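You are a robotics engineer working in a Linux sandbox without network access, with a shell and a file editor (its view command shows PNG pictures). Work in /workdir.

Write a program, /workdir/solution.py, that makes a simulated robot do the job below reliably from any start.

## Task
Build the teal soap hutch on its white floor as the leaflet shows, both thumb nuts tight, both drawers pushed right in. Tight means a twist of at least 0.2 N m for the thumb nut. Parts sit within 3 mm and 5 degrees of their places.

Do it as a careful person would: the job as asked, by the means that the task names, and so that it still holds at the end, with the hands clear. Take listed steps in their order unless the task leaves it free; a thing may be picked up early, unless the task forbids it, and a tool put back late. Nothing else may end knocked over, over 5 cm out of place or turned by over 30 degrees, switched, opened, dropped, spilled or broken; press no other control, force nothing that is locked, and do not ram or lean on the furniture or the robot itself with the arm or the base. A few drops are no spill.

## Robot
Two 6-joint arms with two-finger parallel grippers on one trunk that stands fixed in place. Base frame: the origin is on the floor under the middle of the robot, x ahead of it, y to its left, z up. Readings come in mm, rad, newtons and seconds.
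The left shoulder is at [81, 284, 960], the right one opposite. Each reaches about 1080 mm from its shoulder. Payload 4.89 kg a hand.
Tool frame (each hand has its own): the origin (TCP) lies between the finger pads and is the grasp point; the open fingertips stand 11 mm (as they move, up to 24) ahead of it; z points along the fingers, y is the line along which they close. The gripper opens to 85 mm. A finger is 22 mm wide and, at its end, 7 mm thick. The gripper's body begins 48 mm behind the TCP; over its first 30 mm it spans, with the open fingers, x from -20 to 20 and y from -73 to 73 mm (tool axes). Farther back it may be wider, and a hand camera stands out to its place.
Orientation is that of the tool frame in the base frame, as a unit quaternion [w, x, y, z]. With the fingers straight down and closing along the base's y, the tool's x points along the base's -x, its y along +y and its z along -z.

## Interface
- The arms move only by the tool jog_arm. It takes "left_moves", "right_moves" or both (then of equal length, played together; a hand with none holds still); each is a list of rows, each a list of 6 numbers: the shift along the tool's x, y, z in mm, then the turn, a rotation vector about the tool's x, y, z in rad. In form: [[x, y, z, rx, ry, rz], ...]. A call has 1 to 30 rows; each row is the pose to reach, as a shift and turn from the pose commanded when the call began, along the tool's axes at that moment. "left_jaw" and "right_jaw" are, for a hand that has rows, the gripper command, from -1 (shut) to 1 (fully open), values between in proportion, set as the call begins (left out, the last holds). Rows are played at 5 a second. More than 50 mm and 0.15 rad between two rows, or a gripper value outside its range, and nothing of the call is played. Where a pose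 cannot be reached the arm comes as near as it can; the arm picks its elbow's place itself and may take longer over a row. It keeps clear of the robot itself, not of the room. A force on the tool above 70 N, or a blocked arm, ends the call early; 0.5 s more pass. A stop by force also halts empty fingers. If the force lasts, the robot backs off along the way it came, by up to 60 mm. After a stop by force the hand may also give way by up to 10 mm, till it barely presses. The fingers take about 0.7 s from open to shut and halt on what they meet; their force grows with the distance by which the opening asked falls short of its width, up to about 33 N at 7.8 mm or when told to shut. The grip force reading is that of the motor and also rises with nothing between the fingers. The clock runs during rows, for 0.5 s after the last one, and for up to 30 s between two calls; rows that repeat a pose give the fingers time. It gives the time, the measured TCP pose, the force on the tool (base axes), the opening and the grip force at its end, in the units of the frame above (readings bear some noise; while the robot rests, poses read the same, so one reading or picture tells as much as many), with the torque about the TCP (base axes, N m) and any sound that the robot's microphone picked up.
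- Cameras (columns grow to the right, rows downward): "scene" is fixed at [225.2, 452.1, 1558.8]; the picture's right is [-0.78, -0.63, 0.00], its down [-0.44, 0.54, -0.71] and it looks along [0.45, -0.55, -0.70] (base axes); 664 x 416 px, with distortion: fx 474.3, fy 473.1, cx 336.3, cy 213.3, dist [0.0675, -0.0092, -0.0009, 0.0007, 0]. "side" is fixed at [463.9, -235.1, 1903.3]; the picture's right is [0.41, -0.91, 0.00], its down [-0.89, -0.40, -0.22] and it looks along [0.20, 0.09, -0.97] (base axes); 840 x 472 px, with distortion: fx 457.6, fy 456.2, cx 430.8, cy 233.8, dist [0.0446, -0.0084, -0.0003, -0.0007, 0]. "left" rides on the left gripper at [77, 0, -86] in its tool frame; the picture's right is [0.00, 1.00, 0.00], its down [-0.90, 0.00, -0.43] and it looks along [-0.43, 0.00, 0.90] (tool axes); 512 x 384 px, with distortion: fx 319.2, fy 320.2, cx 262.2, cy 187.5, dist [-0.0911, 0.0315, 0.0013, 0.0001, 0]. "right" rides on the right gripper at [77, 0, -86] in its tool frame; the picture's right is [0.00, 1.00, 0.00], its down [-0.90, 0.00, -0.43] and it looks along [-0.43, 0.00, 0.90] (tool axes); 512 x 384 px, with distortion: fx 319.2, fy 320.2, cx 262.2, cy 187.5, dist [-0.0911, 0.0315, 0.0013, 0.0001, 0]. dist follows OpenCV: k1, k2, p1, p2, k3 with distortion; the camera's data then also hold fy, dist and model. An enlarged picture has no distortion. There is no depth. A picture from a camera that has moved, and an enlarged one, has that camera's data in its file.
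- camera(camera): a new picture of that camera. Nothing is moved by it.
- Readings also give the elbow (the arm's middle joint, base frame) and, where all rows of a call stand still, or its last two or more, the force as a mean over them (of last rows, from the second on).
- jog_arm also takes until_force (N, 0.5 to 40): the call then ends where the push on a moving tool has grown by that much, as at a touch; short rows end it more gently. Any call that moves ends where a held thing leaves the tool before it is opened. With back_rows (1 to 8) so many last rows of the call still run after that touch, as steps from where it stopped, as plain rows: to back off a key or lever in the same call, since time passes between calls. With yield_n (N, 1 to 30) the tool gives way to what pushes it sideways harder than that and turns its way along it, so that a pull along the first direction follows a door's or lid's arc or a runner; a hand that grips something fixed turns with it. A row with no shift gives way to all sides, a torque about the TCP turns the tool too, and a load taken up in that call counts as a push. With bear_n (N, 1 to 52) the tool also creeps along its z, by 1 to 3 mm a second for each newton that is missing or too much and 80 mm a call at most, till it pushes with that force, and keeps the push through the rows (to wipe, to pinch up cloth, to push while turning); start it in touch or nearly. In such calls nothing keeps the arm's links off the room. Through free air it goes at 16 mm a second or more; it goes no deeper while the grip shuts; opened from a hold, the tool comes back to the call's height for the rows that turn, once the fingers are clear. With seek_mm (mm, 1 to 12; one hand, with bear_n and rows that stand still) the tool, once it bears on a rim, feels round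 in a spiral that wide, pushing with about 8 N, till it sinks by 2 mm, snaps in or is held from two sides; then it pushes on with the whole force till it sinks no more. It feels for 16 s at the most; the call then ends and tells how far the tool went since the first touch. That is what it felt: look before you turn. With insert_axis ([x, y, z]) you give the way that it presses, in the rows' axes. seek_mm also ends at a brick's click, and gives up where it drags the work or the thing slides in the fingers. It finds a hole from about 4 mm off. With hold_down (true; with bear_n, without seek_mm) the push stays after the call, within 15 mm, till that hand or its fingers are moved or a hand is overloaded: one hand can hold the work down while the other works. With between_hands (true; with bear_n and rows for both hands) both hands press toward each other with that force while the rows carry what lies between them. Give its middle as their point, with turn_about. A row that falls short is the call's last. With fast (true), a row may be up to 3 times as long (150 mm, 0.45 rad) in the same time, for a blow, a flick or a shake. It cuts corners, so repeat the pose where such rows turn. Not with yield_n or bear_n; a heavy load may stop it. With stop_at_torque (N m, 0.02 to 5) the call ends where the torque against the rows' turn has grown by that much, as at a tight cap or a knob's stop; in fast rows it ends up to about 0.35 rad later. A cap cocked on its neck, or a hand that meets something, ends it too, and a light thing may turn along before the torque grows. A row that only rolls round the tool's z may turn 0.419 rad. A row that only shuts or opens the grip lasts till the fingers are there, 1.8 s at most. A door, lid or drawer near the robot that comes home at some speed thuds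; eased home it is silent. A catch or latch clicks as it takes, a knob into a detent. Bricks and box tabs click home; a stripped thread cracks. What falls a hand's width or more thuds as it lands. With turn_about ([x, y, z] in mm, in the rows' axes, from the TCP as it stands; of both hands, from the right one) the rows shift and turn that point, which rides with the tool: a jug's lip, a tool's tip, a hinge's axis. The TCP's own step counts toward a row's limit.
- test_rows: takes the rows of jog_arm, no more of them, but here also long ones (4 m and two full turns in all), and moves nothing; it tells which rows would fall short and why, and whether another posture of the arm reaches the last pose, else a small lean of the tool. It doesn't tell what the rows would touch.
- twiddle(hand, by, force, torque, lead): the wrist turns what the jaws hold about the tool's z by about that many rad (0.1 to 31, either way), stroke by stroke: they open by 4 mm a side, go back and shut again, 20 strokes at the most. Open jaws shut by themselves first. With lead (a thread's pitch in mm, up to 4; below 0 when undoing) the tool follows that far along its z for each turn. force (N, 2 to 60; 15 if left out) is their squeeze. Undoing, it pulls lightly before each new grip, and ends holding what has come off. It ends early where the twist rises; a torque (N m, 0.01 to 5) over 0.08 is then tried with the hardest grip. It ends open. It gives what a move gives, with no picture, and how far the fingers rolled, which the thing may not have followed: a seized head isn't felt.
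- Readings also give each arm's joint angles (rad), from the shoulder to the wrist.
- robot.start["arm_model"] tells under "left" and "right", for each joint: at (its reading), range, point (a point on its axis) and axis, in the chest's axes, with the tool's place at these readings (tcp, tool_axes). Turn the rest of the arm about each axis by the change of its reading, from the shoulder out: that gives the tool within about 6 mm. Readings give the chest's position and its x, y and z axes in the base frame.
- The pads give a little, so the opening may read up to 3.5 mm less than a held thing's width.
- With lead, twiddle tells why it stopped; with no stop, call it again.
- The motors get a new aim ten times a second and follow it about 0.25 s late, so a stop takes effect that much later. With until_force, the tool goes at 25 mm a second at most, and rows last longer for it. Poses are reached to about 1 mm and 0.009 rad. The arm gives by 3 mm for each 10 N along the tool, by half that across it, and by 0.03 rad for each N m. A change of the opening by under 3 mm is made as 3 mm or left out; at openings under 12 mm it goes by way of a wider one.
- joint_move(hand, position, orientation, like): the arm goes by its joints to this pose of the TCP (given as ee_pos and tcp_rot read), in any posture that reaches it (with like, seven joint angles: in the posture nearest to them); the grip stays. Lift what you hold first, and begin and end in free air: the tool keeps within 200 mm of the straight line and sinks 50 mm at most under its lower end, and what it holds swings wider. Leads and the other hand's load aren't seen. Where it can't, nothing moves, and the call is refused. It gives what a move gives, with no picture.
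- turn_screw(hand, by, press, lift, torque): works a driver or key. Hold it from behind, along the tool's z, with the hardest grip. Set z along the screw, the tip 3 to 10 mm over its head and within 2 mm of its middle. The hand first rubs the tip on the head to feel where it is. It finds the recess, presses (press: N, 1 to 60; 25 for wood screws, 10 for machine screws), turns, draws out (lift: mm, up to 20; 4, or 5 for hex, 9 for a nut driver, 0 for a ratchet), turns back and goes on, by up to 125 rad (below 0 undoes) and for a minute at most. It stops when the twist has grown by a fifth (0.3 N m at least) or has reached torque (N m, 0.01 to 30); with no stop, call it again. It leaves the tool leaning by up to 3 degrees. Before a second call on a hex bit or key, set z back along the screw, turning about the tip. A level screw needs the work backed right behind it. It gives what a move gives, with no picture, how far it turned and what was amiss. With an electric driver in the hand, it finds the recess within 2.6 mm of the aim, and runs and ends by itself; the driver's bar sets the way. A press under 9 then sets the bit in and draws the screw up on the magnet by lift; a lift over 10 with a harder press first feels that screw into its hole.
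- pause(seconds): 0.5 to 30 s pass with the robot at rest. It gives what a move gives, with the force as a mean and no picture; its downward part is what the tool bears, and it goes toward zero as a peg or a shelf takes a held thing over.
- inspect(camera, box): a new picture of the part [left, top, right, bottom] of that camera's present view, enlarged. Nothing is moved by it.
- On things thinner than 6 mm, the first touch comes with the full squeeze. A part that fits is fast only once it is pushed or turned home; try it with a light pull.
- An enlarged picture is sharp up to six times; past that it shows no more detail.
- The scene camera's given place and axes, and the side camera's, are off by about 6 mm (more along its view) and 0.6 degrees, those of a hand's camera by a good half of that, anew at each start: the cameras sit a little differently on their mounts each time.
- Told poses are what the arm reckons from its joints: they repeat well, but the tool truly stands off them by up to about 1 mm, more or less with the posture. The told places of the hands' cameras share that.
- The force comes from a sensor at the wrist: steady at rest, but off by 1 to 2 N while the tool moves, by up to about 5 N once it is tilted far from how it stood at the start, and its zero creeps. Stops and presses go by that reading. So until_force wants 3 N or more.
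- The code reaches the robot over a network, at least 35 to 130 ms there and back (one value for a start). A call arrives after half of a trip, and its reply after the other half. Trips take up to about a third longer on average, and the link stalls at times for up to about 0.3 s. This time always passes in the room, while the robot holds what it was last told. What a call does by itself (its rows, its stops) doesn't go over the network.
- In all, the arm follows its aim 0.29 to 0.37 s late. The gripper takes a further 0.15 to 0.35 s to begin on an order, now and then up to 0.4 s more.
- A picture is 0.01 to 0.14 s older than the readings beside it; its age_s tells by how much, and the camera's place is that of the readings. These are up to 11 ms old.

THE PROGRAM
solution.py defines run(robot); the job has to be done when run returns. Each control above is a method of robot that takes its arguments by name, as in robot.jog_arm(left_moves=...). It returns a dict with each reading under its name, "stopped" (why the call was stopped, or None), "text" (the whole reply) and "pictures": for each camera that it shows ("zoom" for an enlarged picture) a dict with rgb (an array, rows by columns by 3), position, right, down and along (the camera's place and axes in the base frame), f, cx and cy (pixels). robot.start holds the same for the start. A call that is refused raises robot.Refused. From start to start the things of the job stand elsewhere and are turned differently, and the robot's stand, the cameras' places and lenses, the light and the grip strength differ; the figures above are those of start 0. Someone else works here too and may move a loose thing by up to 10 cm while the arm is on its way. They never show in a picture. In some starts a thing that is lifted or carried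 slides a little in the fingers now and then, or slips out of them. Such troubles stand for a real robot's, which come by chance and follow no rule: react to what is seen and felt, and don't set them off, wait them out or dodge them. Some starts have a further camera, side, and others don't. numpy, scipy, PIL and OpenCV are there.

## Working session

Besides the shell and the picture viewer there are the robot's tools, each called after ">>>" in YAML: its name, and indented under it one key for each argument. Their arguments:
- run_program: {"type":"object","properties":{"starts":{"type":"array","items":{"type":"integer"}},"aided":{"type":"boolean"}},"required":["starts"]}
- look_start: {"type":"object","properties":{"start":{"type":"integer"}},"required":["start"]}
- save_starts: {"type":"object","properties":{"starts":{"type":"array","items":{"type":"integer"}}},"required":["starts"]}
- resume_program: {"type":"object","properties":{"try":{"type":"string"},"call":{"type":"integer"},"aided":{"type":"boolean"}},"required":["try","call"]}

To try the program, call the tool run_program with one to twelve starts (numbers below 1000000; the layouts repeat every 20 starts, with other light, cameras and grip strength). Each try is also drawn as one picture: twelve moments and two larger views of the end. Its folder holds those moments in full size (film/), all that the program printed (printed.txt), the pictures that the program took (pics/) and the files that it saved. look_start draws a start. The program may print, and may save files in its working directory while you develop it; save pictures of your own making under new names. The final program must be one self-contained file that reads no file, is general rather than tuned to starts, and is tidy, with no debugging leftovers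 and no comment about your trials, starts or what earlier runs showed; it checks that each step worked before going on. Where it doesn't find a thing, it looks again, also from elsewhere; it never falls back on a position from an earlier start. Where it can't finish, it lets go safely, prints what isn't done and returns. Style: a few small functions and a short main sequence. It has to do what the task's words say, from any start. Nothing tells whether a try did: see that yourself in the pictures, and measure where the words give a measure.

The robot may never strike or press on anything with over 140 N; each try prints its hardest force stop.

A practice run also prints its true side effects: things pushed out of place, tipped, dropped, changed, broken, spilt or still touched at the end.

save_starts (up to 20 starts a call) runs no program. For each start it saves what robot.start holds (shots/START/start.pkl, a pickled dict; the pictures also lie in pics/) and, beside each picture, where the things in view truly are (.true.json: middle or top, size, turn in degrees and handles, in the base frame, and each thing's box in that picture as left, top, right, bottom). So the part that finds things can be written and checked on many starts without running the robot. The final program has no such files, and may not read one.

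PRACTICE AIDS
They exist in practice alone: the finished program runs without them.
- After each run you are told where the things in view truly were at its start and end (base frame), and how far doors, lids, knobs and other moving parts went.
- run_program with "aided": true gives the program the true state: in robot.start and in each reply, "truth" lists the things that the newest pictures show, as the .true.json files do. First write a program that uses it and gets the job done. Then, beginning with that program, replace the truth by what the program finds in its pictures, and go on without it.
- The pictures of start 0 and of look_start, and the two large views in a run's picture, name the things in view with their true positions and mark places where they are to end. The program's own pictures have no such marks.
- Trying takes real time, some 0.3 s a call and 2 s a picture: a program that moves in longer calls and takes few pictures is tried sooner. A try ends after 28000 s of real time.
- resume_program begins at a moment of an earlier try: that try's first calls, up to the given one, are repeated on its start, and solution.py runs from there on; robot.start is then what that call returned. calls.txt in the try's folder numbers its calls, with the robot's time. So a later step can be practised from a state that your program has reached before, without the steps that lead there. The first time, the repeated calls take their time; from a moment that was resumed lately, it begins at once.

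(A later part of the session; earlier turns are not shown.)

```bash
cd /workdir; cat src/e_find.py src/f_build.py
```

```text
# ---------------------------------------------------------------- finding the parts

LYING = np.array([4, 4, 0.3, 1e-4, 1e-4, 0.04])
SEEN = 0.4  # the likeness from which a thing counts as seen


def overview(cell):
    """Pictures of the whole bench, by the arm that took them."""
    shots = {arm: [] for arm in cell.arms}
    for places in ((330, -260), (30, -560)):
        for arm, y in sorted(zip(cell.arms, places), key=lambda pair: -abs(pair[1])):
            arm.travel(shift(613, y, BENCH + 420) @ fingers_down(0, 12), WIDE)
        for arm in cell.arms:
            shots[arm].append(arm.snap())
    return shots


def overlap(thing, other):
    """Whether two things would fill the same room."""
    inner = np.vstack([thing.dots, thing.boxes.mean(1)])
    return other.distance(placed(thing.pose, inner)).min() < -2.5


def candidates(cell, survey, thing, lies):
    """Poses at which the thing may lie, each with how well it fits there; the best come first."""
    others = cell.others(thing)
    ghosts = (ghost for ghost in map(thing.at, survey.guesses(thing, lies)) if not any(overlap(ghost, other) for other in others))
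    found = [likeness(survey.pictures, ghost, others, LYING, wobble=(1.5, 0.004)) for ghost in itertools.islice(ghosts, 5)]
    return sorted(found, key=lambda option: -option[0])


def find(cell, survey, thing, lies):
    options = candidates(cell, survey, thing, lies)
    if not options or options[0][0] < SEEN:
        raise Trouble(f"the {thing.name} was not found")
    thing.pose = options[0][1]
    if thing not in cell.things:
        cell.things.append(thing)


def calibrate(cell, arm, pictures):
    """Finds how the camera sits on its hand, and with that more exactly where the things are."""
    spreads = {thing: LYING / 3 for thing in cell.things}
    arm.mount = arm.mount @ fit(pictures, [], spreads, wobble=(0.3, 0.0007), mount=(3, 0.006))[1]


def look_round(arm, thing):
    """Pictures of a thing and what stands round it, from several sides."""
    pictures = []
    for yaw, pitch, distance in ((0, 25, 260), (70, 50, 340), (0, 55, 420), (-70, 50, 340)):
        arm.watch(placed(thing.pose, thing.corners), fingers_down(yaw, pitch)[:3, 2], distance)
        pictures.append(arm.snap())
    return pictures


def find_rack(cell, survey, rack, lies, slots):
    """Finds a rack by its looks together with those of the parts in its slots."""
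    loaded = Thing(rack.name, rack.solids + [solid for part, slot in slots.items() for solid in moved(slot, part.solids)])
    find(cell, survey, loaded, lies)
    for thing, slot in {rack: SAME, **slots}.items():
        thing.pose = loaded.pose @ slot
    cell.things[-1:] = rack, *slots


def find_all(cell):
    """Finds the floor and all parts, the large ones first; gives the parts in the leaflet's order."""
    right, left, back, board, bar, top = cheek("right cheek", -1), cheek("left cheek", 1), panel(), shelf(), rod(), roof()
    dowels, nuts, drawers = [dowel(hole) for hole in HOLES], [nut(-1), nut(1)], [drawer(1), drawer(-1)]
    shots = overview(cell)
    find(cell, Survey(sum(shots.values(), []), []), cell.floor, flat())
    for arm in cell.arms:
        calibrate(cell, arm, shots[arm])
    survey = Survey(sum(shots.values(), []), cell.things)
    for part in (top, board, *drawers):
        find(cell, survey, part, part.lies)
    find_rack(cell, survey, Thing("comb", comb_shape()), flat(5), {right: SAME, left: shift(0, 70), back: shift(5, 135.5) @ turn(Z, 90)})
    cell.fences = [Thing("leaflet", [box("white", (200, 400), both(1400), (0, 280))], cell.floor.pose)]
    for arm, middle in zip(cell.arms, (right, cell.floor)):
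        arm.other.park()
        shots[arm] += look_round(arm, middle)
        for _ in range(2):
            calibrate(cell, arm, shots[arm])
    survey = Survey(sum(shots.values(), []), cell.things)
    for part in nuts:
        find(cell, survey, part, part.lies)
    find_rack(cell, survey, Thing("rests", rests_shape()), flat(29, 3, 180), {bar: SAME})
    find_rack(cell, survey, Thing("dowel strip", strip_shape()), flat(5, span=180), {part: shift(0, y) for part, y in zip(dowels, PEGS)})
    for alike in (dowels, nuts, drawers):
        deal_out(alike)
    return settle(cell, [*dowels, right, left, back, board, bar, top, *nuts, *drawers])


def settle(cell, parts):
    points = np.vstack([thing.points()[:, :2] for thing in cell.things])
    cell.span = points.min(0) - 15, points.max(0)
    for part in parts:
        part.home = part.home._replace(pose=cell.floor.pose @ part.home.pose)
    return parts


def deal_out(parts):
    """Parts that are alike keep their order from right to left."""
    poses = sorted((part.pose for part in parts), key=lambda pose: pose[1, 3])
    for part, pose in zip(sorted(parts, key=lambda part: part.home.pose[1, 3]), poses):
        part.pose = pose


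def search(cell, part):
    """Looks the bench over for a part that is no longer where it was."""
    find(cell, Survey(sum(overview(cell).values(), []), cell.others(part)), part, part.lies)


# ---------------------------------------------------------------- taking a part

def glance(cell, arm, part):
    """Measures with one picture where the part lies; tells whether it is still there."""
    spread = LYING * [0.5, 0.5, 1, 50, 50, 0.5]
    score, pose = likeness([arm.snap(part.points())], part, cell.others(part), spread, wobble=(0.1, 0.0003))
    if score > SEEN:
        part.pose = pose
    return score > SEEN


def grasp(arm, grip):
    """Shuts the fingers; tells whether the part is between them."""
    arm.jaws(0)
    return abs(arm.opening - grip.width + 1) < 3.5


def take(cell, plan, part):
    arm, grip = plan.arm, plan.take @ plan.grip.pose
    arm.other.park()
    arm.travel(part.pose @ grip @ shift(z=-STAND_OFF), wider(plan.grip))
    if not glance(cell, arm, part):
        raise Trouble(f"the {part.name} is not where it was")
    arm.slide(part.pose @ grip @ shift(z=-48))
    arm.slide(part.pose @ grip, 5, until_force=8)
    if not grasp(arm, plan.grip):
        arm.jaws(wider(plan.grip))
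        raise Trouble(f"the fingers missed the {part.name}")
    part.pose = part.pose @ plan.take
    arm.load, arm.grip = part, inv(part.pose) @ arm.pose
    arm.slide(shift(z=part.rise) @ arm.aim, 10)


# ---------------------------------------------------------------- putting a part in

SNUG = np.array([1.5, 1.5, 1.5, 0.006, 0.006, 0.006])
NUDGES = [(0, 0), (0, 0), (0, 1), (0, -1), (1, 0), (-1, 0)]
PITCH = 1.0
TIGHT = 0.3  # N m; the 0.2 that are asked for, and a margin for the sensor's noise


def surroundings(part, poses):
    """Points that a picture has to hold to show a part in these poses with what is next to it."""
    rim = part.corners + 15 * np.sign(part.corners - part.corners.mean(0))
    return np.vstack([placed(pose, rim) for pose in poses])


def offset(part, pose):
    """How far the part lies from a pose, at its worst point."""
    return min(np.linalg.norm(part.points() - part.at(pose @ alike).points(), axis=1).max() for alike in part.alike)


def observe(plan, part, along):
    """Takes the other hand's camera to the front or the side of the goal, whichever looks more nearly along a line."""
    arm, way = plan.arm, plan.way
    sight = max((X, -arm.other.side * Y), key=lambda sight: abs(sight @ along))
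    arm.other.watch(surroundings(part, [part.pose, plan.goal.pose]), sight - 0.6 * Z,
                    keep_off=[pose @ arm.grip for pose in way.held + way.after])


def measure(cell, plan, part, guesses, thorough=False):
    """Measures the part against the things that take it; tells whether it was seen.

    Guesses are poses with their spreads, the likeliest first. Both cameras take a picture;
    to be thorough the free one takes another from a right angle.
    """
    points, free = surroundings(part, [pose for pose, _ in guesses]), plan.arm.other
    pictures = [plan.arm.snap(points), free.snap(points)]
    if thorough:
        observe(plan, part, pictures[1].pose[:3, 0])
        pictures.append(free.snap(points))
    fit(pictures, cell.things, {}, cell.hutch, wobble=(2, 0.003))
    mates, options = [thing for thing in cell.hutch if thing.name in plan.goal.mates], []
    for pose, spread in guesses:
        score, pose = likeness(pictures, part.at(pose), cell.others(part), spread, mates, wobble=(0.7, 0.001))
        options.append((score - 0.05 * bool(options), pose))
        if options[0][0] > 0.85:
            break
    score, part.pose = max(options, key=lambda option: option[0])
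    return score > 0.7 * SEEN


def measure_grip(cell, plan, thorough=False):
    """Finds how the load sits in the fingers: as before, or slid along the pads. Gives by how much that changed."""
    arm, part = plan.arm, plan.arm.load
    across, before = np.abs(arm.grip[:3, 1]), part.pose
    slid = np.r_[5 - 3.5 * across, 0.005 + 0.06 * across]
    measure(cell, plan, part, [(before, SNUG), *((shift(z=-fall) @ before, slid) for fall in (3, 15))], thorough)
    arm.grip = inv(part.pose) @ arm.pose
    return offset(part, before)


def line_up(cell, plan):
    """Holds the load right at the start of its way in; gives that way."""
    arm = plan.arm
    measure_grip(cell, plan)
    point = placed(arm.grip @ inv(plan.grip.pose), plan.grip.point)
    way = best_way(cell, arm, arm.load, plan.grip._replace(pose=arm.grip, point=point), plan.goal, [plan.way.turn])
    for _ in range(3):
        arm.slide(way.held[0] @ arm.grip, 8)
        if measure_grip(cell, plan, thorough=True) < 3:
            break
    return way


def follow(arm, poses):
    """Leads the load gently through the poses; tells whether it got to the last, and gives the way back."""
    back = []
    for pose in poses:
        back.insert(0, arm.aim)
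        stride = np.clip(apart(arm.load.pose, pose)[0] / 10, 1.2, 5)
        if arm.slide(pose @ arm.grip, stride, until_force=7) and offset(arm.load, pose) > 2.5:
            return False, back
    return True, back


def put_in(cell, plan, part):
    arm = plan.arm
    arm.travel(READY @ plan.way.held[0] @ arm.grip)
    observe(plan, part, arm.pose[:3, 1])
    for nudge in NUDGES:
        way = line_up(cell, plan)
        arrived, back = follow(arm, [shift(*nudge) @ pose for pose in way.held])
        if arrived and plan.goal.finish(cell, plan, way):
            arm.slide(arm.aim @ shift(z=-40), 5, until_force=5)
            if not measure(cell, plan, part, [(plan.goal.pose, SNUG), (part.pose, 4 * SNUG)]):
                raise Trouble(f"the {part.name} is not where it was put")
            return
        for pose in [*back, READY @ back[-1]]:
            arm.slide(pose, 8)
    raise Trouble(f"the {part.name} does not go in")


# ---------------------------------------------------------------- the last touch for each kind of part

def set_down(cell, plan, way):
    arm = plan.arm
    arm.slide(shift(z=-14) @ arm.aim, 1.2, until_force=4)
    arm.load = None
    arm.jaws(wider(plan.grip))
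    return True


def stand_up(cell, plan, way):
    """Once both its corners are seen in the grooves, pushes the leaning panel upright, so that it slides down."""
    arm, part, home = plan.arm, plan.arm.load, plan.goal.pose
    upright = [pose @ arm.grip for pose in way.after]
    measure_grip(cell, plan)
    feet = placed(inv(home) @ part.pose, part.corners)[:, 2].reshape(2, 2, 2).min((0, 2))
    print("  feet", feet - CHEEK_HEIGHT)
    if feet.max() > CHEEK_HEIGHT - 1.6:
        return False
    leaning, arm.load = arm.aim, None
    arm.jaws(wider(plan.grip) - 4)
    arm.slide(upright[0], 4, opening=LOOSE)
    arm.slide(upright[1], 3, until_force=5)
    measure(cell, plan, part, [(home, SNUG), (home @ shift(z=CHEEK_HEIGHT), 4 * SNUG)])
    if offset(part, home) < 50:
        return True
    arm.slide(leaning, 3, until_force=5)
    if not grasp(arm, plan.grip):
        raise Trouble("the back panel is stuck in its grooves")
    arm.load, part.pose = part, arm.pose @ inv(arm.grip)
    return False


def felt_twist(arm, centre):
    """The twist that the wrist feels about the upright line through the centre."""
    lever = (arm.pose[:3, 3] - centre) / 1000
    return arm.read("ft_torque")[2] + np.cross(lever, arm.read("ft_force"))[2]


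def wind(plan, stroke):
    """Grips the nut, turns it by one stroke and lets go; gives the twist that it took at the end."""
    arm, centre = plan.arm, plan.goal.pose[:3, 3]
    if not grasp(arm, plan.grip):
        raise Trouble("the fingers missed the thumb nut")
    slack = felt_twist(arm, centre)
    if arm.play(stroke, stop_at_torque=0.3):
        for _ in range(6):
            if felt_twist(arm, centre) - slack < 0.45:
                arm.play([turn_at(centre, Z, -2.5) @ arm.aim] * 3)
    held = felt_twist(arm, centre)
    arm.jaws(wider(plan.grip))
    print("  twist", round(held - felt_twist(arm, centre), 2))
    return held - felt_twist(arm, centre)


def screw_on(cell, plan, way):
    """Turns the nut down stroke by stroke, slowly once it nears the roof, till it is tight."""
    arm, part = plan.arm, plan.arm.load
    arm.slide(shift(z=-6) @ arm.aim, 1, until_force=4)
    measure_grip(cell, plan)
    height = part.pose[2, 3] - plan.goal.pose[2, 3]
    if height > 8.2:
        return False
    span, arm.load = apart(way.after[0], way.after[-1])[1], None
    stroke = [way.after[0] @ turn(Z, -angle) @ arm.grip for angle in np.linspace(0, span, 31)]
    for sunk in np.arange(0, 12, PITCH * span / 360):
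        lift = shift(z=0 if sunk else height - 1)
        if wind(plan, [lift @ pose for pose in (stroke[2::2] if sunk < height - 1.5 else stroke[1:])]) > TIGHT:
            part.pose = plan.goal.pose
            return True
        here = min(range(len(stroke)), key=lambda k: apart(stroke[k], arm.aim)[1])
        arm.slide(stroke[here], 5)
        arm.play([*stroke[here:0:-2], stroke[0]])
        arm.sync()
    raise Trouble("the thumb nut does not get tight")


def push_home(cell, plan, way):
    """Lets the drawer go, half way in, and eases it home with the fingertips, one on each side of its knob."""
    arm, part, options = plan.arm, plan.arm.load, []
    set_down(cell, plan, way)
    arm.slide(arm.aim @ shift(z=-45), 10)
    for grip in pinches([(-80, 0, 24)], 0, 26, range(30, 71, 10)):
        near = [shift(-18) @ part.pose @ grip.pose, shift(-8) @ plan.goal.pose @ grip.pose]
        options.append((strain(arm, near, near, wider(grip), cell.obstacles(part)) + 99 * (near[0][0, 2] < 0), near, grip))
    _, near, grip = min(options, key=lambda option: option[0])
    arm.travel(near[0] @ shift(z=-20), wider(grip))
    arm.slide(near[0], 10)
    arm.slide(near[1], 3, until_force=8)
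    arm.slide(shift(16) @ arm.aim, 1.2, until_force=8)
    part.pose = plan.goal.pose
    return True


# ---------------------------------------------------------------- the job

def move(cell, plan, part):
    take(cell, plan, part)
    put_in(cell, plan, part)


def recover(cell, arm, part):
    """Draws the empty hand back and finds the part again."""
    arm.slide(arm.aim @ shift(z=-45), 5, until_force=5)
    search(cell, part)


def build_in(cell, part):
    """Gets the part into its place, starting afresh from wherever a mishap leaves it."""
    plan = None
    for _ in range(4):
        try:
            if not (plan and plan.arm.load):
                plan = choose(cell, part, part.home) or detour(cell, part)
                take(cell, plan, part)
            put_in(cell, plan, part)
        except Trouble as trouble:
            print(trouble)
            if plan is None:
                raise
            if not plan.arm.load:
                recover(cell, plan.arm, part)
        if not plan.arm.load and offset(part, part.home.pose) < 4:
            part.pose = part.home.pose
            return cell.hutch.append(part)
    raise Trouble(f"the {part.name} is not in its place")


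def make_room(cell, parts):
    """Moves the roof if it lies so close to the floor that the growing hutch would bar the way to it."""
    k = [part.name for part in parts].index("roof")
    with imagined({part: part.home.pose for part in parts[:k]}):
        plan = choose(cell, parts[k], parts[k].home, 40)
    if plan is None:
        move(cell, detour(cell, parts[k], parts[:k]), parts[k])


def run(robot):
    cell = Cell(robot)
    parts = find_all(cell)
    make_room(cell, parts)
    for part in parts:
        build_in(cell, part)
    for arm in cell.arms:
        arm.park()
```

```bash
cd /workdir; cat src/zdev.py; cat tmp/mock.py
```

```text
# ================= dev harness
import pickle, base64, time, traceback, os
np.set_printoptions(precision=1, suppress=True, linewidth=200)
DEG = np.array([1, 1, 1, 57.3, 57.3, 57.3])
def fmt(v, n=1): return "[" + " ".join(f"{x:.{n}f}" for x in np.ravel(v)) + "]"
class Counted:
    def __init__(s, robot, n=0): s.robot, s.n, s.start, s.Refused, s.truth, s.last = robot, n, robot.start, robot.Refused, [], None
    def __getattr__(s, name):
        def f(**kw):
            s.n += 1; r = getattr(s.robot, name)(**kw); s.truth = r.get("truth", s.truth)
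            if name == "inspect": s.last = r["pictures"]["zoom"]["rgb"]
            return r
        return f
R = None; EVENTS = []; DUMP = True
_call = Arm.call
def call_logged(self, control, **o):
    try: st = _call(self, control, **o)
    except Trouble as e:
        print(f"  #{R.n} LOST {e} at {fmt(self.pose[:3, 3])} ", [l for l in self.cell.reading['text'].split("\n") if "heard" in l]); EVENTS.append(f"LOST#{R.n}"); raise
    rows = o.get(self.name + "_moves", [[0] * 6])
    ex = {k: (np.round(v, 2).tolist()) for k, v in o.items() if not k.endswith("_moves") and k != "hand"}
    extra = [l for l in self.cell.reading["text"].split("\n") if not any(l.startswith(w) for w in ("stopped", "t:", "left_", "right_", "chest", "truth", "left joints", "right joints"))]
    print(f"  #{R.n} t{self.cell.reading['t']:.0f} {self.name[0]} n{len(rows)} {fmt(np.array(rows[-1]) * DEG)} {ex or ''} -> {fmt(self.pose[:3, 3])} F{fmt(self.read('ft_force'))} T{fmt(self.read('ft_torque'), 2)} o{self.opening:.1f} g{float(self.read('gripper_force')):.0f} {(st or '')[:22] + (st or '')[28:75]} {' '.join(extra).replace('approached as far as the arm can', '')[:200]}")
    return st
Arm.call = call_logged
_snap = Arm.snap
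def snap_logged(self, points=None):
    p = _snap(self, points); p.rgb, p.n = R.last, R.n
    if DUMP: pickle.dump(dict(png=cv2.imencode(".jpg", p.rgb, [1, 97])[1], f=p.f, centre=p.centre, pose=p.pose, hands=[(a.opening, a.pose) for a in self.cell.arms], things=[(t.name, t.pose, t in self.cell.hutch) for t in self.cell.things], truth=R.truth), open(f"snap{R.n:04d}.pkl", "wb"))
    return p
Arm.snap = snap_logged
def overlay(p, things, scene, k=1):
    im = p.rgb[:, :, ::-1].copy(); r = render(p, things + [t for t in scene if t not in things])
    for t in things:
        pts, px, ac, st, ap = outline(p, t, r)
        if not len(pts): continue
        o, w = nearest_peaks(contrast(p, px, ac, st, 4), np.zeros(len(px)), 0.8)
        for q, ww in zip(px, w):
            u, v = np.round(q).astype(int); im[v, u] = (0, 255, 0) if ww > 0.2 else (0, 0, 255)
    return im[::-1, ::-1]
_fit = fit; FITS = {}
def fit(pictures, scene, spreads, anchors=(), *a, **kw):
    before = {t: t.pose for t in spreads}; pb = [p.pose for p in pictures]
    out = _fit(pictures, scene, spreads, anchors, *a, **kw)
    if len(pictures) <= 3:
        print(f"  fit#{R.n}", *[f"{t.name} {out[0][t]:.2f} moved{fmt(step_between(before[t], t.pose) * DEG)}" for t in spreads], "cams", *[fmt(np.array(apart(a, p.pose)), 2) for a, p in zip(pb, pictures)])
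        FITS[R.n] = max(FITS.get(R.n, 0), sum(out[0][t] for t in spreads))
        if spreads and FITS[R.n] == sum(out[0][t] for t in spreads): cv2.imwrite(f"fit{R.n:04d}.jpg", np.hstack([overlay(p, [*spreads, *anchors], scene) for p in pictures]), [1, 92])
    return out
_choose = choose
def choose(cell, part, *a):
    t0 = time.time(); pl = _choose(cell, part, *a)
    if len(a) < 2: print(f" plan {part.name}:", pl and f"{pl.arm.name} cost {pl.cost:.1f} pt {fmt(pl.grip.point, 0)} tilt {np.degrees(np.arccos(-pl.grip.pose[2, 2])):.0f} lean {np.degrees(np.arccos(min(1, pl.way.held[0][2, 2]))):.0f}", f"{time.time() - t0:.1f}s")
    return pl
_cands = candidates
def candidates(cell, survey, thing, *a):
    c = _cands(cell, survey, thing, *a)
    print(f" cands {thing.name}:", *[f"{s:.2f}@{fmt(p[:3, 3], 0)}{np.degrees(np.arctan2(p[1, 0], p[0, 0])):.0f}" for s, p in c[:3]])
    return c
def all_parts():
    return [*[dowel(h) for h in HOLES], cheek("right cheek", -1), cheek("left cheek", 1), panel(), shelf(), rod(), roof(), nut(-1), nut(1), drawer(1), drawer(-1)]
def save_state(cell, parts, k):
    st = dict(span=cell.span, n=R.n, k=k, poses=[p.pose for p in parts], floor=cell.floor.pose, racks={t.name: t.pose for t in cell.things}, fences=[(t.name, t.boxes, t.pose) for t in cell.fences],
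              arms=[(a.mount, a.camera, a.lens.f, a.lens.centre) for a in cell.arms])
    open(f"state{k}.json", "w").write(__import__("json").dumps(base64.b64encode(pickle.dumps(st)).decode()))
def load_state(robot, st):
    blank = dict(f=320, cx=256, cy=192, rgb=np.zeros((384, 512, 3)), position=[0, 0, 0], right=X, down=Y, along=Z)
    robot.start = dict(robot.start, pictures=dict(left=blank, right=blank)); cell = Cell(robot); parts = all_parts()
    for a, v in zip(cell.arms, st["arms"]): a.mount, a.camera, a.lens.f, a.lens.centre = v
    for p, P in zip(parts, st["poses"]): p.pose = P
    cell.floor.pose = st["floor"]; cell.things = [cell.floor, *(Thing(n, f(), st["racks"][n]) for n, f in (("dowel strip", strip_shape), ("comb", comb_shape), ("rests", rests_shape))), *parts]; cell.hutch += parts[:st["k"]]
    cell.fences = [Thing(n, [box("wood", *b.T) for b in bs], P) for n, bs, P in st["fences"]]
    settle(cell, parts); cell.span = st.get("span", cell.span)
    return cell, parts
_recover = recover
def recover(cell, arm, part):
    EVENTS.append(f"rec {part.name[:7]}#{R.n}"); return _recover(cell, arm, part)
_follow = follow
def follow(arm, poses):
    r = _follow(arm, poses)
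    if not r[0]: EVENTS.append(f"jam {arm.load.name[:7]}#{R.n}")
    return r
_likeness = likeness
def likeness(pictures, *a, **k):
    r = _likeness(pictures, *a, **k)
    if len(pictures) <= 3: print(f"     like {r[0]:.2f}")
    return r
TN = {"dowel": "hutch dowel", "shelf": "divided shelf", "rod": "gallery rod", "roof": "hutch roof", "drawer": "token drawer", "floor": "hutch floor"}
def true_of(t, pose=None):
    c = placed(t.pose if pose is None else pose, [0, 0, 14.75] if t.name == "floor" else t.corners.mean(0)); L = [q for q in (R.truth or []) if q["name"] == TN.get(t.name, t.name)]
    q = min(L, key=lambda q: np.linalg.norm(c - q["centre"]), default=None)
    return (np.full(3, np.nan), None) if q is None else (c - q["centre"], q)
_measure = measure
def measure(cell, plan, part, *a, **k):
    r = _measure(cell, plan, part, *a, **k); e, q = true_of(part); m = [true_of(t)[0] for t in cell.hutch if t.name in plan.goal.mates]
    m = [x for x in m if np.isfinite(x).all()]
    if q: print(f"  meas#{R.n} {part.name} {'held' if plan.arm.load else 'free'} err {fmt(e)} rel {fmt(e - np.mean(m, 0)) if m else ''} tilt {q['tilt']} yaw {q['yaw']} vs goal {fmt(step_between(plan.goal.pose, part.pose) * DEG)}")
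    return r
_search = search
def search(cell, part):
    try: return _search(cell, part)
    finally: print("  truth", [(q["centre"], q["yaw"], q["tilt"]) for q in R.truth or [] if q["name"] == TN.get(part.name, part.name)], "mine", fmt(placed(part.pose, part.corners.mean(0))))
def run(robot):
    global R
    st = pickle.loads(base64.b64decode(STATE)) if STATE else None
    R = Counted(robot, st["n"] if st else 0); summary = []; t0 = time.time()
    try:
        if st: cell, parts = load_state(R, st)
        else:
            cell = Cell(R); parts = find_all(cell)
            print(f"floor {fmt(step_between(SAME, cell.floor.pose) * DEG)} mounts " + " ".join(fmt(step_between(SAME, a.mount) * DEG) for a in cell.arms))
            print("== -1 room"); make_room(cell, parts)
        for k in range(st["k"] if st else 0, UPTO):
            save_state(cell, parts, k); n0 = R.n; print(f"== {k} {parts[k].name} from call {R.n}")
            build_in(cell, parts[k])
            summary.append(f"{k}#{n0}:{offset(parts[k], parts[k].home.pose):.1f}")
        save_state(cell, parts, UPTO)
        for arm in cell.arms: arm.park()
        summary.append(f"end #{R.n}")
    except Exception as e:
        summary.append(f"FAILED #{R.n} " + "".join(traceback.format_exception(e)[-2:])[-260:])
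    print((" " * 60 + "\n") * 0 + " " * 60 * PAD + "\n" + " ".join(summary), "|", ", ".join(EVENTS), f"real {time.time() - t0:.0f}s")
"""mock.py LAYOUT [drop=part:mode,...] : runs solution.py on a kinematic stand-in (no physics) to catch code errors"""
import sys,os,importlib.util
sys.path.insert(0,'/workdir/tmp')
from feas import *
class Mock:
    class Refused(Exception): pass
    def __init__(s,layout,hooks=None):
        s.c,s.parts=nominal(layout); s.start=dict(s.c.reading); s.t=0; [setattr(p,'faces',[(a,b,'pale',d) for a,b,_,d in p.faces]) for p in s.parts[:4]]; LAB['pale']=(75,10,28); s.hooks=hooks or (lambda m,e,*a:None)
        s.pose={a.name:a.pose for a in s.c.arms}; s.open={a.name:85.0 for a in s.c.arms}; s.held={}; s.turns={}; s.tight=False
    def reply(s,stopped=None):
        r=dict(t=s.t,stopped=stopped,text=stopped or '')
        for h,P in s.pose.items():
            r.update({h+'_ee_pos':P[:3,3].tolist(),h+'_tcp_rot':np.roll(Rotation.from_matrix(P[:3,:3]).as_quat(),1).tolist(),h+'_opening':s.open[h],h+'_gripper_force':0,h+'_ft_force':[0,0,0],h+'_ft_torque':[0,0,0.5*(h in s.held and s.turns.get(s.held[h][0],0)>3 and s.tight)]})
        return r
    def pause(s,seconds): return s.reply()
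    def jog_arm(s,**o):
        h='left' if 'left_moves' in o else 'right'; rows=o[h+'_moves']; assert 1<=len(rows)<=30; s.t+=len(rows)/5+.5; P0=s.pose[h]; stopped=None
        prev=SAME
        for r in rows:
            d=step_between(prev,twist(r)); prev=twist(r)
            if np.linalg.norm(d[:3])>50 or np.linalg.norm(d[3:])>.15: raise s.Refused(f'row too long {d}')
        if h+'_jaw' in o:
            s.tight=False
            want=(o[h+'_jaw']+1)*42.5
            if want<1 and h not in s.held:
                s.open[h]=0
                for p in s.parts:
                    g=np.array([(x,y,z) for x in (-9,0,9) for y in np.arange(-42,42.1,.25) for z in (5,12,19)]); ins=p.distance(placed(P0,g))<0
                    if ins.any() and abs(g[ins,1]).min()<2:
                        ys=np.unique(g[ins,1]); run=np.split(ys,np.flatnonzero(np.diff(ys)>.3)+1); run=min(run,key=lambda r:abs(r).min())
                        w={'dowel':8,'thumb nut':27,'rod':9.5}.get(p.name,np.ptp(run)); s.open[h]=w-1; s.held[h]=(p,inv(P0)@p.pose); s.hooks(s,'grasp',h,p)
            elif want>=1:
                s.open[h]=want
                if h in s.held:
                    p,_=s.held.pop(h); d=apart(p.pose,p.home.pose)[0]
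                    homes=[q.home.pose for q in s.parts if q.name==p.name]; home=min(homes,key=lambda H:apart(p.pose,H)[0]); d=apart(p.pose,home)[0]
                    if d<18 or (p.name=='back panel' and p.pose[2,3]>900 and 0): p.pose=home
        if 'stop_at_torque' in o and h in s.held:
            p=s.held[h][0]; s.turns[p]=s.turns.get(p,0)+1
            if s.turns[p]>3: s.tight=True; rows=rows[:8]; stopped='stopped in row 8: the torque grew'
        for r in rows:
            if h in s.held and 'until_force' in o:
                p,G=s.held[h]; Q=P0@twist(r)@G; H=min([q.home.pose for q in s.parts if q.name==p.name],key=lambda H:apart(Q,H)[0])
                if Q[2,3]<p.pose[2,3] and ((apart(Q,H)[0]<80 and Q[2,3]<H[2,3]-.5+7*(p.name=='thumb nut')) or p.at(Q).points()[:,2].min()<739.5): stopped='the force on the tool changed'; break
            s.pose[h]=P0@twist(r)
            if h in s.held:
                s.held[h][0].pose=s.pose[h]@s.held[h][1]
                if s.hooks(s,'carry',h,s.held[h][0]): s.held.pop(h); s.open[h]=0; stopped='the held thing left the tool'; break
            else:
                for p in s.parts:
                    if p.name=='back panel' and p.pose[2,3]>900 and 'until_force' in o and np.linalg.norm(r[3:])>.2: p.pose=p.home.pose
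                    if p.name=='drawer' and 'until_force' in o and abs(p.pose[2,3]-758)<8 and apart(p.pose,p.home.pose)[0]<70:
                        tip=placed(s.pose[h],[0,0,24]); 
                        if abs(tip[1]-p.pose[1,3])<10 and tip[2]<800 and tip[0]>p.pose[0,3]-80: p.pose=shift(min(tip[0]+80,p.home.pose[0,3]),*p.home.pose[1:3,3])
        s.hooks(s,'moved',h)
        return s.reply(stopped)
    def inspect(s,camera,box):
        a=[a for a in s.c.arms if a.name==camera][0]; k=min(512/(box[2]-box[0]),384/(box[3]-box[1])); P=s.pose[camera]@a.camera
        w,h=512,384; box=[(box[0]+box[2])/2-256/k,(box[1]+box[3])/2-192/k]
        d=dict(f=a.lens.f*k,cx=(a.lens.centre[0]-box[0]+.5)*k-.5,cy=(a.lens.centre[1]-box[1]+.5)*k-.5,position=P[:3,3],right=P[:3,0],down=P[:3,1],along=P[:3,2],rgb=np.zeros((h,w,3)))
        p=Picture(dict(d,f=2*d['f'],cx=2*d['cx']+.5,cy=2*d['cy']+.5,rgb=np.zeros((2*h,2*w,3))),SAME); p.hands=[gripper(round(s.open[n])).at(s.pose[n]) for n in s.pose]
        _,look,col=render(p,s.c.things); col=col*(0.75+0.5*((look%997)/997))[...,None].astype(np.float32)
        d['rgb']=(cv2.resize(cv2.cvtColor(col,cv2.COLOR_Lab2RGB),(w,h),interpolation=cv2.INTER_AREA)*255).clip(0,255).astype(np.uint8)
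        return dict(pictures=dict(zoom=d))
def go(layout,hooks=None):
    os.makedirs(f'/workdir/tmp/mk{layout}',exist_ok=True); os.chdir(f'/workdir/tmp/mk{layout}')
    spec=importlib.util.spec_from_file_location('sol','/workdir/solution.py'); m=importlib.util.module_from_spec(spec); spec.loader.exec_module(m)
    r=Mock(layout,hooks); m.run(r); print('TRUE',[round(float(min(offset(p,q.home.pose) for q in r.parts if q.name==p.name)),1) for p in r.parts])
if __name__=='__main__': go(int(sys.argv[1]))
```

```bash
cd /workdir; for r in runs/*; do f=$(find $r -name printed.txt | head -1); [ -n "$f" ] && grep -H "LOST " $f | cut -c1-260; done; ls runs | wc -l; ls runs/024_start52 | head -30
```

```text
runs/021_start25/printed.txt:  #85 LOST the dowel slipped out of the fingers at [706.3 -38.1 929.9] 't: 211.7\nleft_ee_pos: [429.2, 470.4, 1159.9]\nleft_tcp_rot: [0.087, 0.0, 0.996, -0.001]\nleft_ft_force: [-0.3, 0.3, -0.3]\nleft_ft_torque: [-0.02, -0.04,' ['h
runs/021_start38/printed.txt:  #127 LOST the right cheek slipped out of the fingers at [840.6 150.6 886.1] 't: 288.5\nleft_ee_pos: [431.6, 471.9, 1160.3]\nleft_tcp_rot: [0.087, 0.004, 0.996, -0.001]\nleft_ft_force: [-0.1, 0.0, 0.0]\nleft_ft_torque: [-0.01, -0.
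runs/022_start38/printed.txt:  #152 LOST the left cheek slipped out of the fingers at [897.0 67.3 1008.4]  []
runs/023_start43/printed.txt:  #140 LOST the right cheek slipped out of the fingers at [804.7 143.6 935.3]  []
runs/023_start43/printed.txt:  #157 LOST the right cheek slipped out of the fingers at [784.6 198.9 882.9]  []
runs/023_start58/printed.txt:  #323 LOST the thumb nut slipped out of the fingers at [917.8 -273.5 1011.5]  []
53
calls.txt
film
film.png
fit0307.jpg
fit0315.jpg
fit0320.jpg
fit0325.jpg
fit0426.jpg
fit0430.jpg
fit0438.jpg
fit0443.jpg
fit0448.jpg
fit0578.jpg
fit0582.jpg
fit0590.jpg
fit0596.jpg
fit0610.jpg
fit0613.jpg
fit0621.jpg
fit0626.jpg
fit0640.jpg
pics
printed.txt
snap0307.pkl
snap0314.pkl
snap0315.pkl
snap0317.pkl
snap0318.pkl
snap0320.pkl
snap0324.pkl
```

```bash
cd /workdir; cat tmp/rp.py tmp/feas.py tmp/cat.py tmp/lc.sh tmp/lg.sh tmp/sub.py; ls runs
```

```text
from lib import *
import os
def make(name,k):
    return {'floor':lambda:Thing('floor',floor_shape()),'dowel strip':lambda:Thing(name,strip_shape()),'comb':lambda:Thing(name,comb_shape()),'rests':lambda:Thing(name,rests_shape()),'dowel':lambda:dowel((0,0)),'right cheek':lambda:cheek(name,-1),'left cheek':lambda:cheek(name,1),'back panel':panel,'shelf':shelf,'rod':rod,'roof':roof,'thumb nut':lambda:nut(1),'drawer':lambda:drawer(1)}[name]()
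def load(run,*ns):
    pics=[]
    for n in ns:
        d=pickle.load(open(f'/workdir/runs/{run}/snap{n:04d}.pkl','rb')); rgb=cv2.imdecode(d['png'],1); P=d['pose']
        p=Picture(dict(f=d['f'],cx=d['centre'][0],cy=d['centre'][1],position=P[:3,3],right=P[:3,0],down=P[:3,1],along=P[:3,2],rgb=rgb),SAME)
        p.rgb=rgb; p.hands=[gripper(round(o)).at(P) for o,P in d['hands']]; p.tools=d['hands']; pics.append(p)
    things,hutch=[],[]
    for k,(name,P,h) in enumerate(d['things']):
        if name=='jig': continue
        t=make(name,k); t.pose=P; things.append(t)
        if h: hutch.append(t)
    return pics,things,hutch
def overlay(p, things, scene):
    im = p.rgb[:, :, ::-1].copy(); r = render(p, things + [t for t in scene if t not in things])
    for t in things:
        pts, px, ac, st, ap = outline(p, t, r)
        if not len(pts): continue
        o, w = nearest_peaks(contrast(p, px, ac, st, 4), np.zeros(len(px)), 0.8)
        for q, ww in zip(px, w):
            u, v = np.round(q).astype(int); im[v, u] = (0, 255, 0) if ww > 0.2 else (0, 0, 255)
    return np.ascontiguousarray(im[::-1, ::-1])
def wire(p,im,t,col=(255,255,0)):
    for a,b,_,_ in t.edges:
        px,d=p.project(placed(t.pose,[a,b]))
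        if d.min()>20: px=(p.size-1-px); cv2.line(im,tuple(np.round(px[0]*8).astype(int)),tuple(np.round(px[1]*8).astype(int)),col,1,cv2.LINE_AA,3)
def sheet(ims,c=3,out='/workdir/tmp/m1.png'):
    ims=list(ims)
    while len(ims)%c: ims.append(ims[0]*0)
    cv2.imwrite(out,np.vstack([np.hstack(ims[i:i+c]) for i in range(0,len(ims),c)]))
DEG=np.array([1,1,1,57.3,57.3,57.3])
from lib import *
class C(Cell):
    def __init__(s): pass
import os; ONLY=[x for x in os.environ.get('ONLY','').split(',') if x]
def nominal(s):
    c=C(); c.reading=pickle.load(open(f'/workdir/shots/{s}/start.pkl','rb')); c.arms=[Arm(c,'left',1),Arm(c,'right',-1)]
    F=shift(*FL[s],740); c.floor=Thing('floor',floor_shape(),F); T=layout(s)
    P=lambda t:shift(*t['centre'][:2],740)@turn(Z,t['yaw']+90)
    get=lambda n:sorted([t for t in T if t['name']==n],key=lambda t:t['centre'][1])
    parts=[]
    def add(p,pose): p.pose=pose; parts.append(p)
    for h,y in zip(HOLES,PEGS): add(dowel(h),F@shift(-200,355+y,5))
    add(cheek('right cheek',-1),F@shift(-20,279.5,5)); add(cheek('left cheek',1),F@shift(-20,349.5,5))
    add(panel(),F@shift(-15,415,5)@turn(Z,90))
    for t in get('divided shelf')[:1]: add(shelf(),P(t))
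    add(rod(),F@shift(-5,215,29)@turn(Z,90))
    for t in get('hutch roof')[:1]: add(roof(),P(t))
    for t,side in zip(get('thumb nut'),(-1,1)): add(nut(side),P(t))
    for t,side in zip(get('token drawer')[::-1],(1,-1)): add(drawer(side),P(t)@shift(8.5))
    c.things=[c.floor,Thing('dowel strip',strip_shape(),F@shift(-200,355,5)),Thing('comb',comb_shape(),parts[4].pose),Thing('rests',rests_shape(),parts[8].pose)]+parts
    c.fences=[Thing("leaflet", [box("white", (200, 400), both(1400), (0, 280))], F)]; settle(c,parts)
    return c,parts
if __name__=='__main__':
  for s in map(int,sys.argv[1:]):
    c,parts=nominal(s); o=f'{s} {FL[s]}'
    def show(p,pl):
        a=pl.arm; tk=p.pose@pl.take@pl.grip.pose; tilt=np.degrees(np.arccos(-pl.grip.pose[2,2])); lean=np.degrees(np.arccos(min(1,pl.way.held[0][2,2])))
        return f'{p.name}: {a.name[0]} c{pl.cost:.1f} {pl.grip.point} t{tilt:.0f} l{lean:.0f} sp{a.spare(tk):.0f}/{min(a.spare(w@pl.grip.pose) for w in pl.way.held+pl.way.after):.0f} roll {a.posture(tk)[5]:.0f}/{a.posture(pl.way.held[-1]@pl.grip.pose)[5]:.0f}'
    def move(cell,pl,p):
        global o
        o+=f'\n   DETOUR {show(p,pl)} by {pl.goal.pose[:2,3]-p.pose[:2,3]} yaw {np.degrees(np.arctan2(pl.goal.pose[1,0],pl.goal.pose[0,0])):.0f} {time.time()-t0:.0f}s'; p.pose=pl.goal.pose
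    import lib; lib.move=move
    t0=time.time()
    if not ONLY or 'roof' in ONLY: make_room(c,parts)
    for p in parts:
        if p.name in ('dowel',) or (ONLY and p.name not in ONLY): p.pose=p.home.pose; continue
        t0=time.time(); pl=choose(c,p,p.home)
        if pl is None:
            try: move(c,detour(c,p),p); pl=choose(c,p,p.home)
            except Trouble: pass
        o+=f'\n   {p.name}: NONE' if pl is None else f'\n   {show(p,pl)} {time.time()-t0:.0f}s'
        p.pose=p.home.pose
    print(o,flush=True)
import sys,cv2,numpy as np
# cat.py run n n n ... -> tmp/m1.png (fit pictures, 3 tiles a row)
t=[]
for n in sys.argv[2:]:
    a=cv2.imread(f'/workdir/runs/{sys.argv[1]}/fit{int(n):04d}.jpg')
    for k in range(a.shape[1]//512):
        b=a[:,512*k:512*k+512].copy(); cv2.putText(b,n,(4,14),0,.5,(0,255,255),1); t.append(b)
c=3 if len(t)!=4 and len(t)>2 else min(2,len(t))
while len(t)%c: t.append(t[0]*0)
cv2.imwrite('/workdir/tmp/m1.png',np.vstack([np.hstack(t[i:i+c]) for i in range(0,len(t),c)]))
#!/bin/bash
# compact log
W=400 /workdir/tmp/lg.sh "$@" | grep -v "  like\|fit#" | sed -E 's/ t[0-9]+ ([lr]) n([0-9]+) \[[^]]*\]/ \1\2/; s/until_force/uf/; s/stop_at_torque/st/; s/stopped in row ([0-9]+) \([a-z]*\): the (force on the tool|torque).*/STOP\1/; s/ g[0-9]+ / /; s/ vs goal//; s/^ *//; s/ +$//; s/thumb nut/nut/' | cut -c1-${W:-150}
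#!/bin/bash
# lg.sh run from [to] [pattern]: log between steps
awk -v a="$2" -v b="${3:-$2}" '/^== /{on=($2>=a && $2<=b)} on' /workdir/runs/$1/printed.txt | grep -E "${4:-.}" | grep -v '^ *$' | sed "s/-0\.0\([] ]\)/0\1/g; s/\([[ ]\)0\.0\([] ]\)/\10\2/g; s/ 0\.0\([] ]\)/ 0\1/g; s/'//g; s/left_//g; s/right_//g" | cut -c1-${W:-175}
def sub(f, a, b, n=1):
    f=f if f.startswith('/') else '/workdir/'+f
    s=open(f).read(); assert s.count(a)>=1, (f,a); open(f,'w').write(s.replace(a,b) if n==0 else s.replace(a,b,n))
def between(f,a,b,new):
    f='/workdir/'+f; s=open(f).read(); i=s.index(a); j=s.index(b,i+1) if b else len(s); open(f,'w').write(s[:i]+new+s[j:])
002_start2
003_start0
004_start0
005_start0
006_start0
007_start0
008_start0
008_start11
008_start12
008_start16
008_start18
008_start2
008_start5
008_start7
009_start0
010_start0
011_start0
012_start0
012_start16
012_start3
012_start5
013_start0
014_start0
015_start0
016_start0
017_start0
018_start0
019_start0
020_start20
020_start25
020_start32
020_start38
021_start20
021_start25
021_start32
021_start38
022_start20
022_start21
022_start27
022_start29
022_start32
022_start36
022_start38
022_start42
023_start43
023_start44
023_start45
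023_start47
023_start48
023_start52
023_start56
023_start58
024_start52
```

```bash
cd /workdir; grep -n "LOST" -B14 -A12 runs/023_start58/printed.txt | grep -v "like\|fit#" | cut -c1-210; tail -2 runs/023_start58/printed.txt | cut -c1-600; for s in 43 44 45 47 48 52 56; do tail -1 runs/023_start$s/printed.txt | cut -c1-400; tail -4 runs/023_start$s/printed.txt | grep -v '^ *$' | head -1 | sed 's/^ *//' | cut -c1-300; done
```

```text
501-  meas#316 thumb nut free err [-1.0 -1.6 -0.4] rel [-0.9 -0.2 0.1] tilt 0 yaw 84.0 vs goal [-0.1 -0.7 5.2 -0.1 -0.2 -0.0]
502- plan thumb nut: right cost 6.2 pt [0 0 4] tilt 40 lean 0 0.9s
503-  #317 t676 r n11 [-6.9 -28.1 -30.9 -20.5 -0.6 -24.6] {'right_jaw': -0.04} -> [881.4 -268.6 1026.1] F[-0.9 -4.7 -0.1] T[0.45 -0.09 0.47] o40.9 g0  
506-  #319 t677 r n1 [-0.5 0.3 22.3 0.0 -0.0 0.0]  -> [895.8 -268.1 1010.5] F[-1.1 -4.6 -0.2] T[0.43 -0.10 0.45] o40.9 g0  
507-  #320 t680 r n10 [-0.0 0.0 48.0 0.0 -0.0 -0.0] {'until_force': 8} -> [927.8 -267.8 972.5] F[-0.7 -4.6 -0.4] T[0.45 -0.08 0.44] o40.9 g0  
508-  #321 t682 r n3 [0.0 0.0 0.0 0.0 -0.0 -0.0] {'right_jaw': -1.0} -> [927.8 -267.9 972.7] F[-0.2 -4.6 0.1] T[0.51 -0.06 0.50] o26.8 g29  
509-  #322 t683 r n3 [-19.3 -0.0 -22.9 0.0 -0.0 -0.0]  -> [927.3 -267.6 1002.5] F[-0.8 -4.4 -7.0] T[0.38 -0.14 0.47] o26.8 g29  
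510:  #323 LOST the thumb nut slipped out of the fingers at [917.8 -273.5 1011.5]  []
511-the thumb nut slipped out of the fingers
512-  #324 t691 r n10 [-0.0 0.0 -45.0 -0.0 -0.0 0.0] {'until_force': 5} -> [911.4 -301.5 1045.7] F[-2.3 -3.3 -3.8] T[0.71 -0.32 -0.11] o0.0 g19  
513-  #325 t695 l n15 [141.6 -157.2 -32.3 -36.5 28.6 -66.5] {'left_jaw': 1.0} -> [613.1 329.9 1159.1] F[1.0 -0.5 1.1] T[0.06 0.17 0.05] o85.0 g0  
514-  #326 t698 r n14 [-47.3 299.6 -107.1 33.7 23.5 68.7] {'right_jaw': 1.0} -> [613.0 -260.2 1159.6] F[-0.1 -1.3 -0.8] T[0.17 -0.06 0.06] o85.0 g0  
515-  #329 t701 r n10 [0.2 -299.9 -0.1 0.0 0.0 0.0] {'right_jaw': 1.0} -> [612.9 -560.2 1159.1] F[-0.1 -0.9 -0.3] T[0.10 -0.02 0.04] o85.0 g0  
516-  #330 t704 l n11 [0.4 -300.0 0.1 -0.1 0.0 0.1] {'left_jaw': 1.0} -> [613.2 29.9 1158.8] F[0.7 0.3 1.0] T[-0.04 0.13 0.03] o85.0 g0  
517- cands thumb nut: 0.26@[814 -350 740]0 0.15@[646 502 740]0 0.10@[830 504 740]-0
518-  truth [([958.0, -333.0, 934.0], 164.0, 4), ([751.0, 131.0, 748.0], 67.0, 0)] mine [933.8 -267.5 981.5]
519-                                                                                                                                                                                                              
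520-0#26:0.0 1#49:0.0 2#73:0.0 3#96:0.0 4#120:0.0 5#145:0.0 6#168:0.0 7#198:0.0 8#225:0.0 9#255:0.0 FAILED #332   File "solution.py", line 1008, in find
521-    raise Trouble(f"the {thing.name} was not found")
522-<run_path>.Trouble: the thumb nut was not found
523: | rec thumb n#280, LOST#323, rec thumb n#323 real 1217s
<run_path>.Trouble: the thumb nut was not found
 | rec thumb n#280, LOST#323, rec thumb n#323 real 1217s
 | jam dowel#68, LOST#140, rec right c#140, LOST#157, rec right c#157, rec back pa#242, rec back pa#251, rec back pa#260, rec back pa#269 real 1580s
0#26:0.0 1#49:0.0 2#85:0.0 3#108:0.0 4#131:0.0 5#193:0.0 FAILED #278   File "solution.py", line 1321, in build_in
 | rec thumb n#348 real 1709s
0#26:0.0 1#50:0.0 2#77:0.0 3#102:0.0 4#127:0.0 5#152:0.0 6#175:0.0 7#205:0.0 8#231:0.0 9#262:0.0 FAILED #357   File "solution.py", line 1008, in find
 |  real 245s
FAILED #28   File "solution.py", line 1107, in take
 | rec rod#234, rec thumb n#370 real 1678s
0#26:0.0 1#49:0.0 2#73:0.0 3#97:0.0 4#122:0.0 5#145:0.0 6#169:0.0 7#202:0.0 8#228:0.0 9#266:0.0 FAILED #373   File "solution.py", line 825, in travel
 |  real 976s
0#26:0.0 1#49:0.0 2#74:0.0 3#98:0.0 4#121:0.0 5#146:0.0 6#169:0.0 7#199:0.0 8#226:0.0 FAILED #256   File "solution.py", line 1321, in build_in
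 | rec thumb n#460 real 2384s
0#49:0.0 1#73:0.0 2#97:0.0 3#120:0.0 4#144:0.0 5#168:0.0 6#191:0.0 7#225:0.0 8#251:0.0 9#281:0.0 10#304:0.0 FAILED #469   File "solution.py", line 1008, in find
 | rec thumb n#508 real 1620s
0#26:0.0 1#49:0.0 2#74:0.0 3#98:0.0 4#121:0.0 5#146:0.0 6#169:0.0 7#199:0.0 8#226:0.0 9#249:0.0 FAILED #517   File "solution.py", line 1008, in find
```

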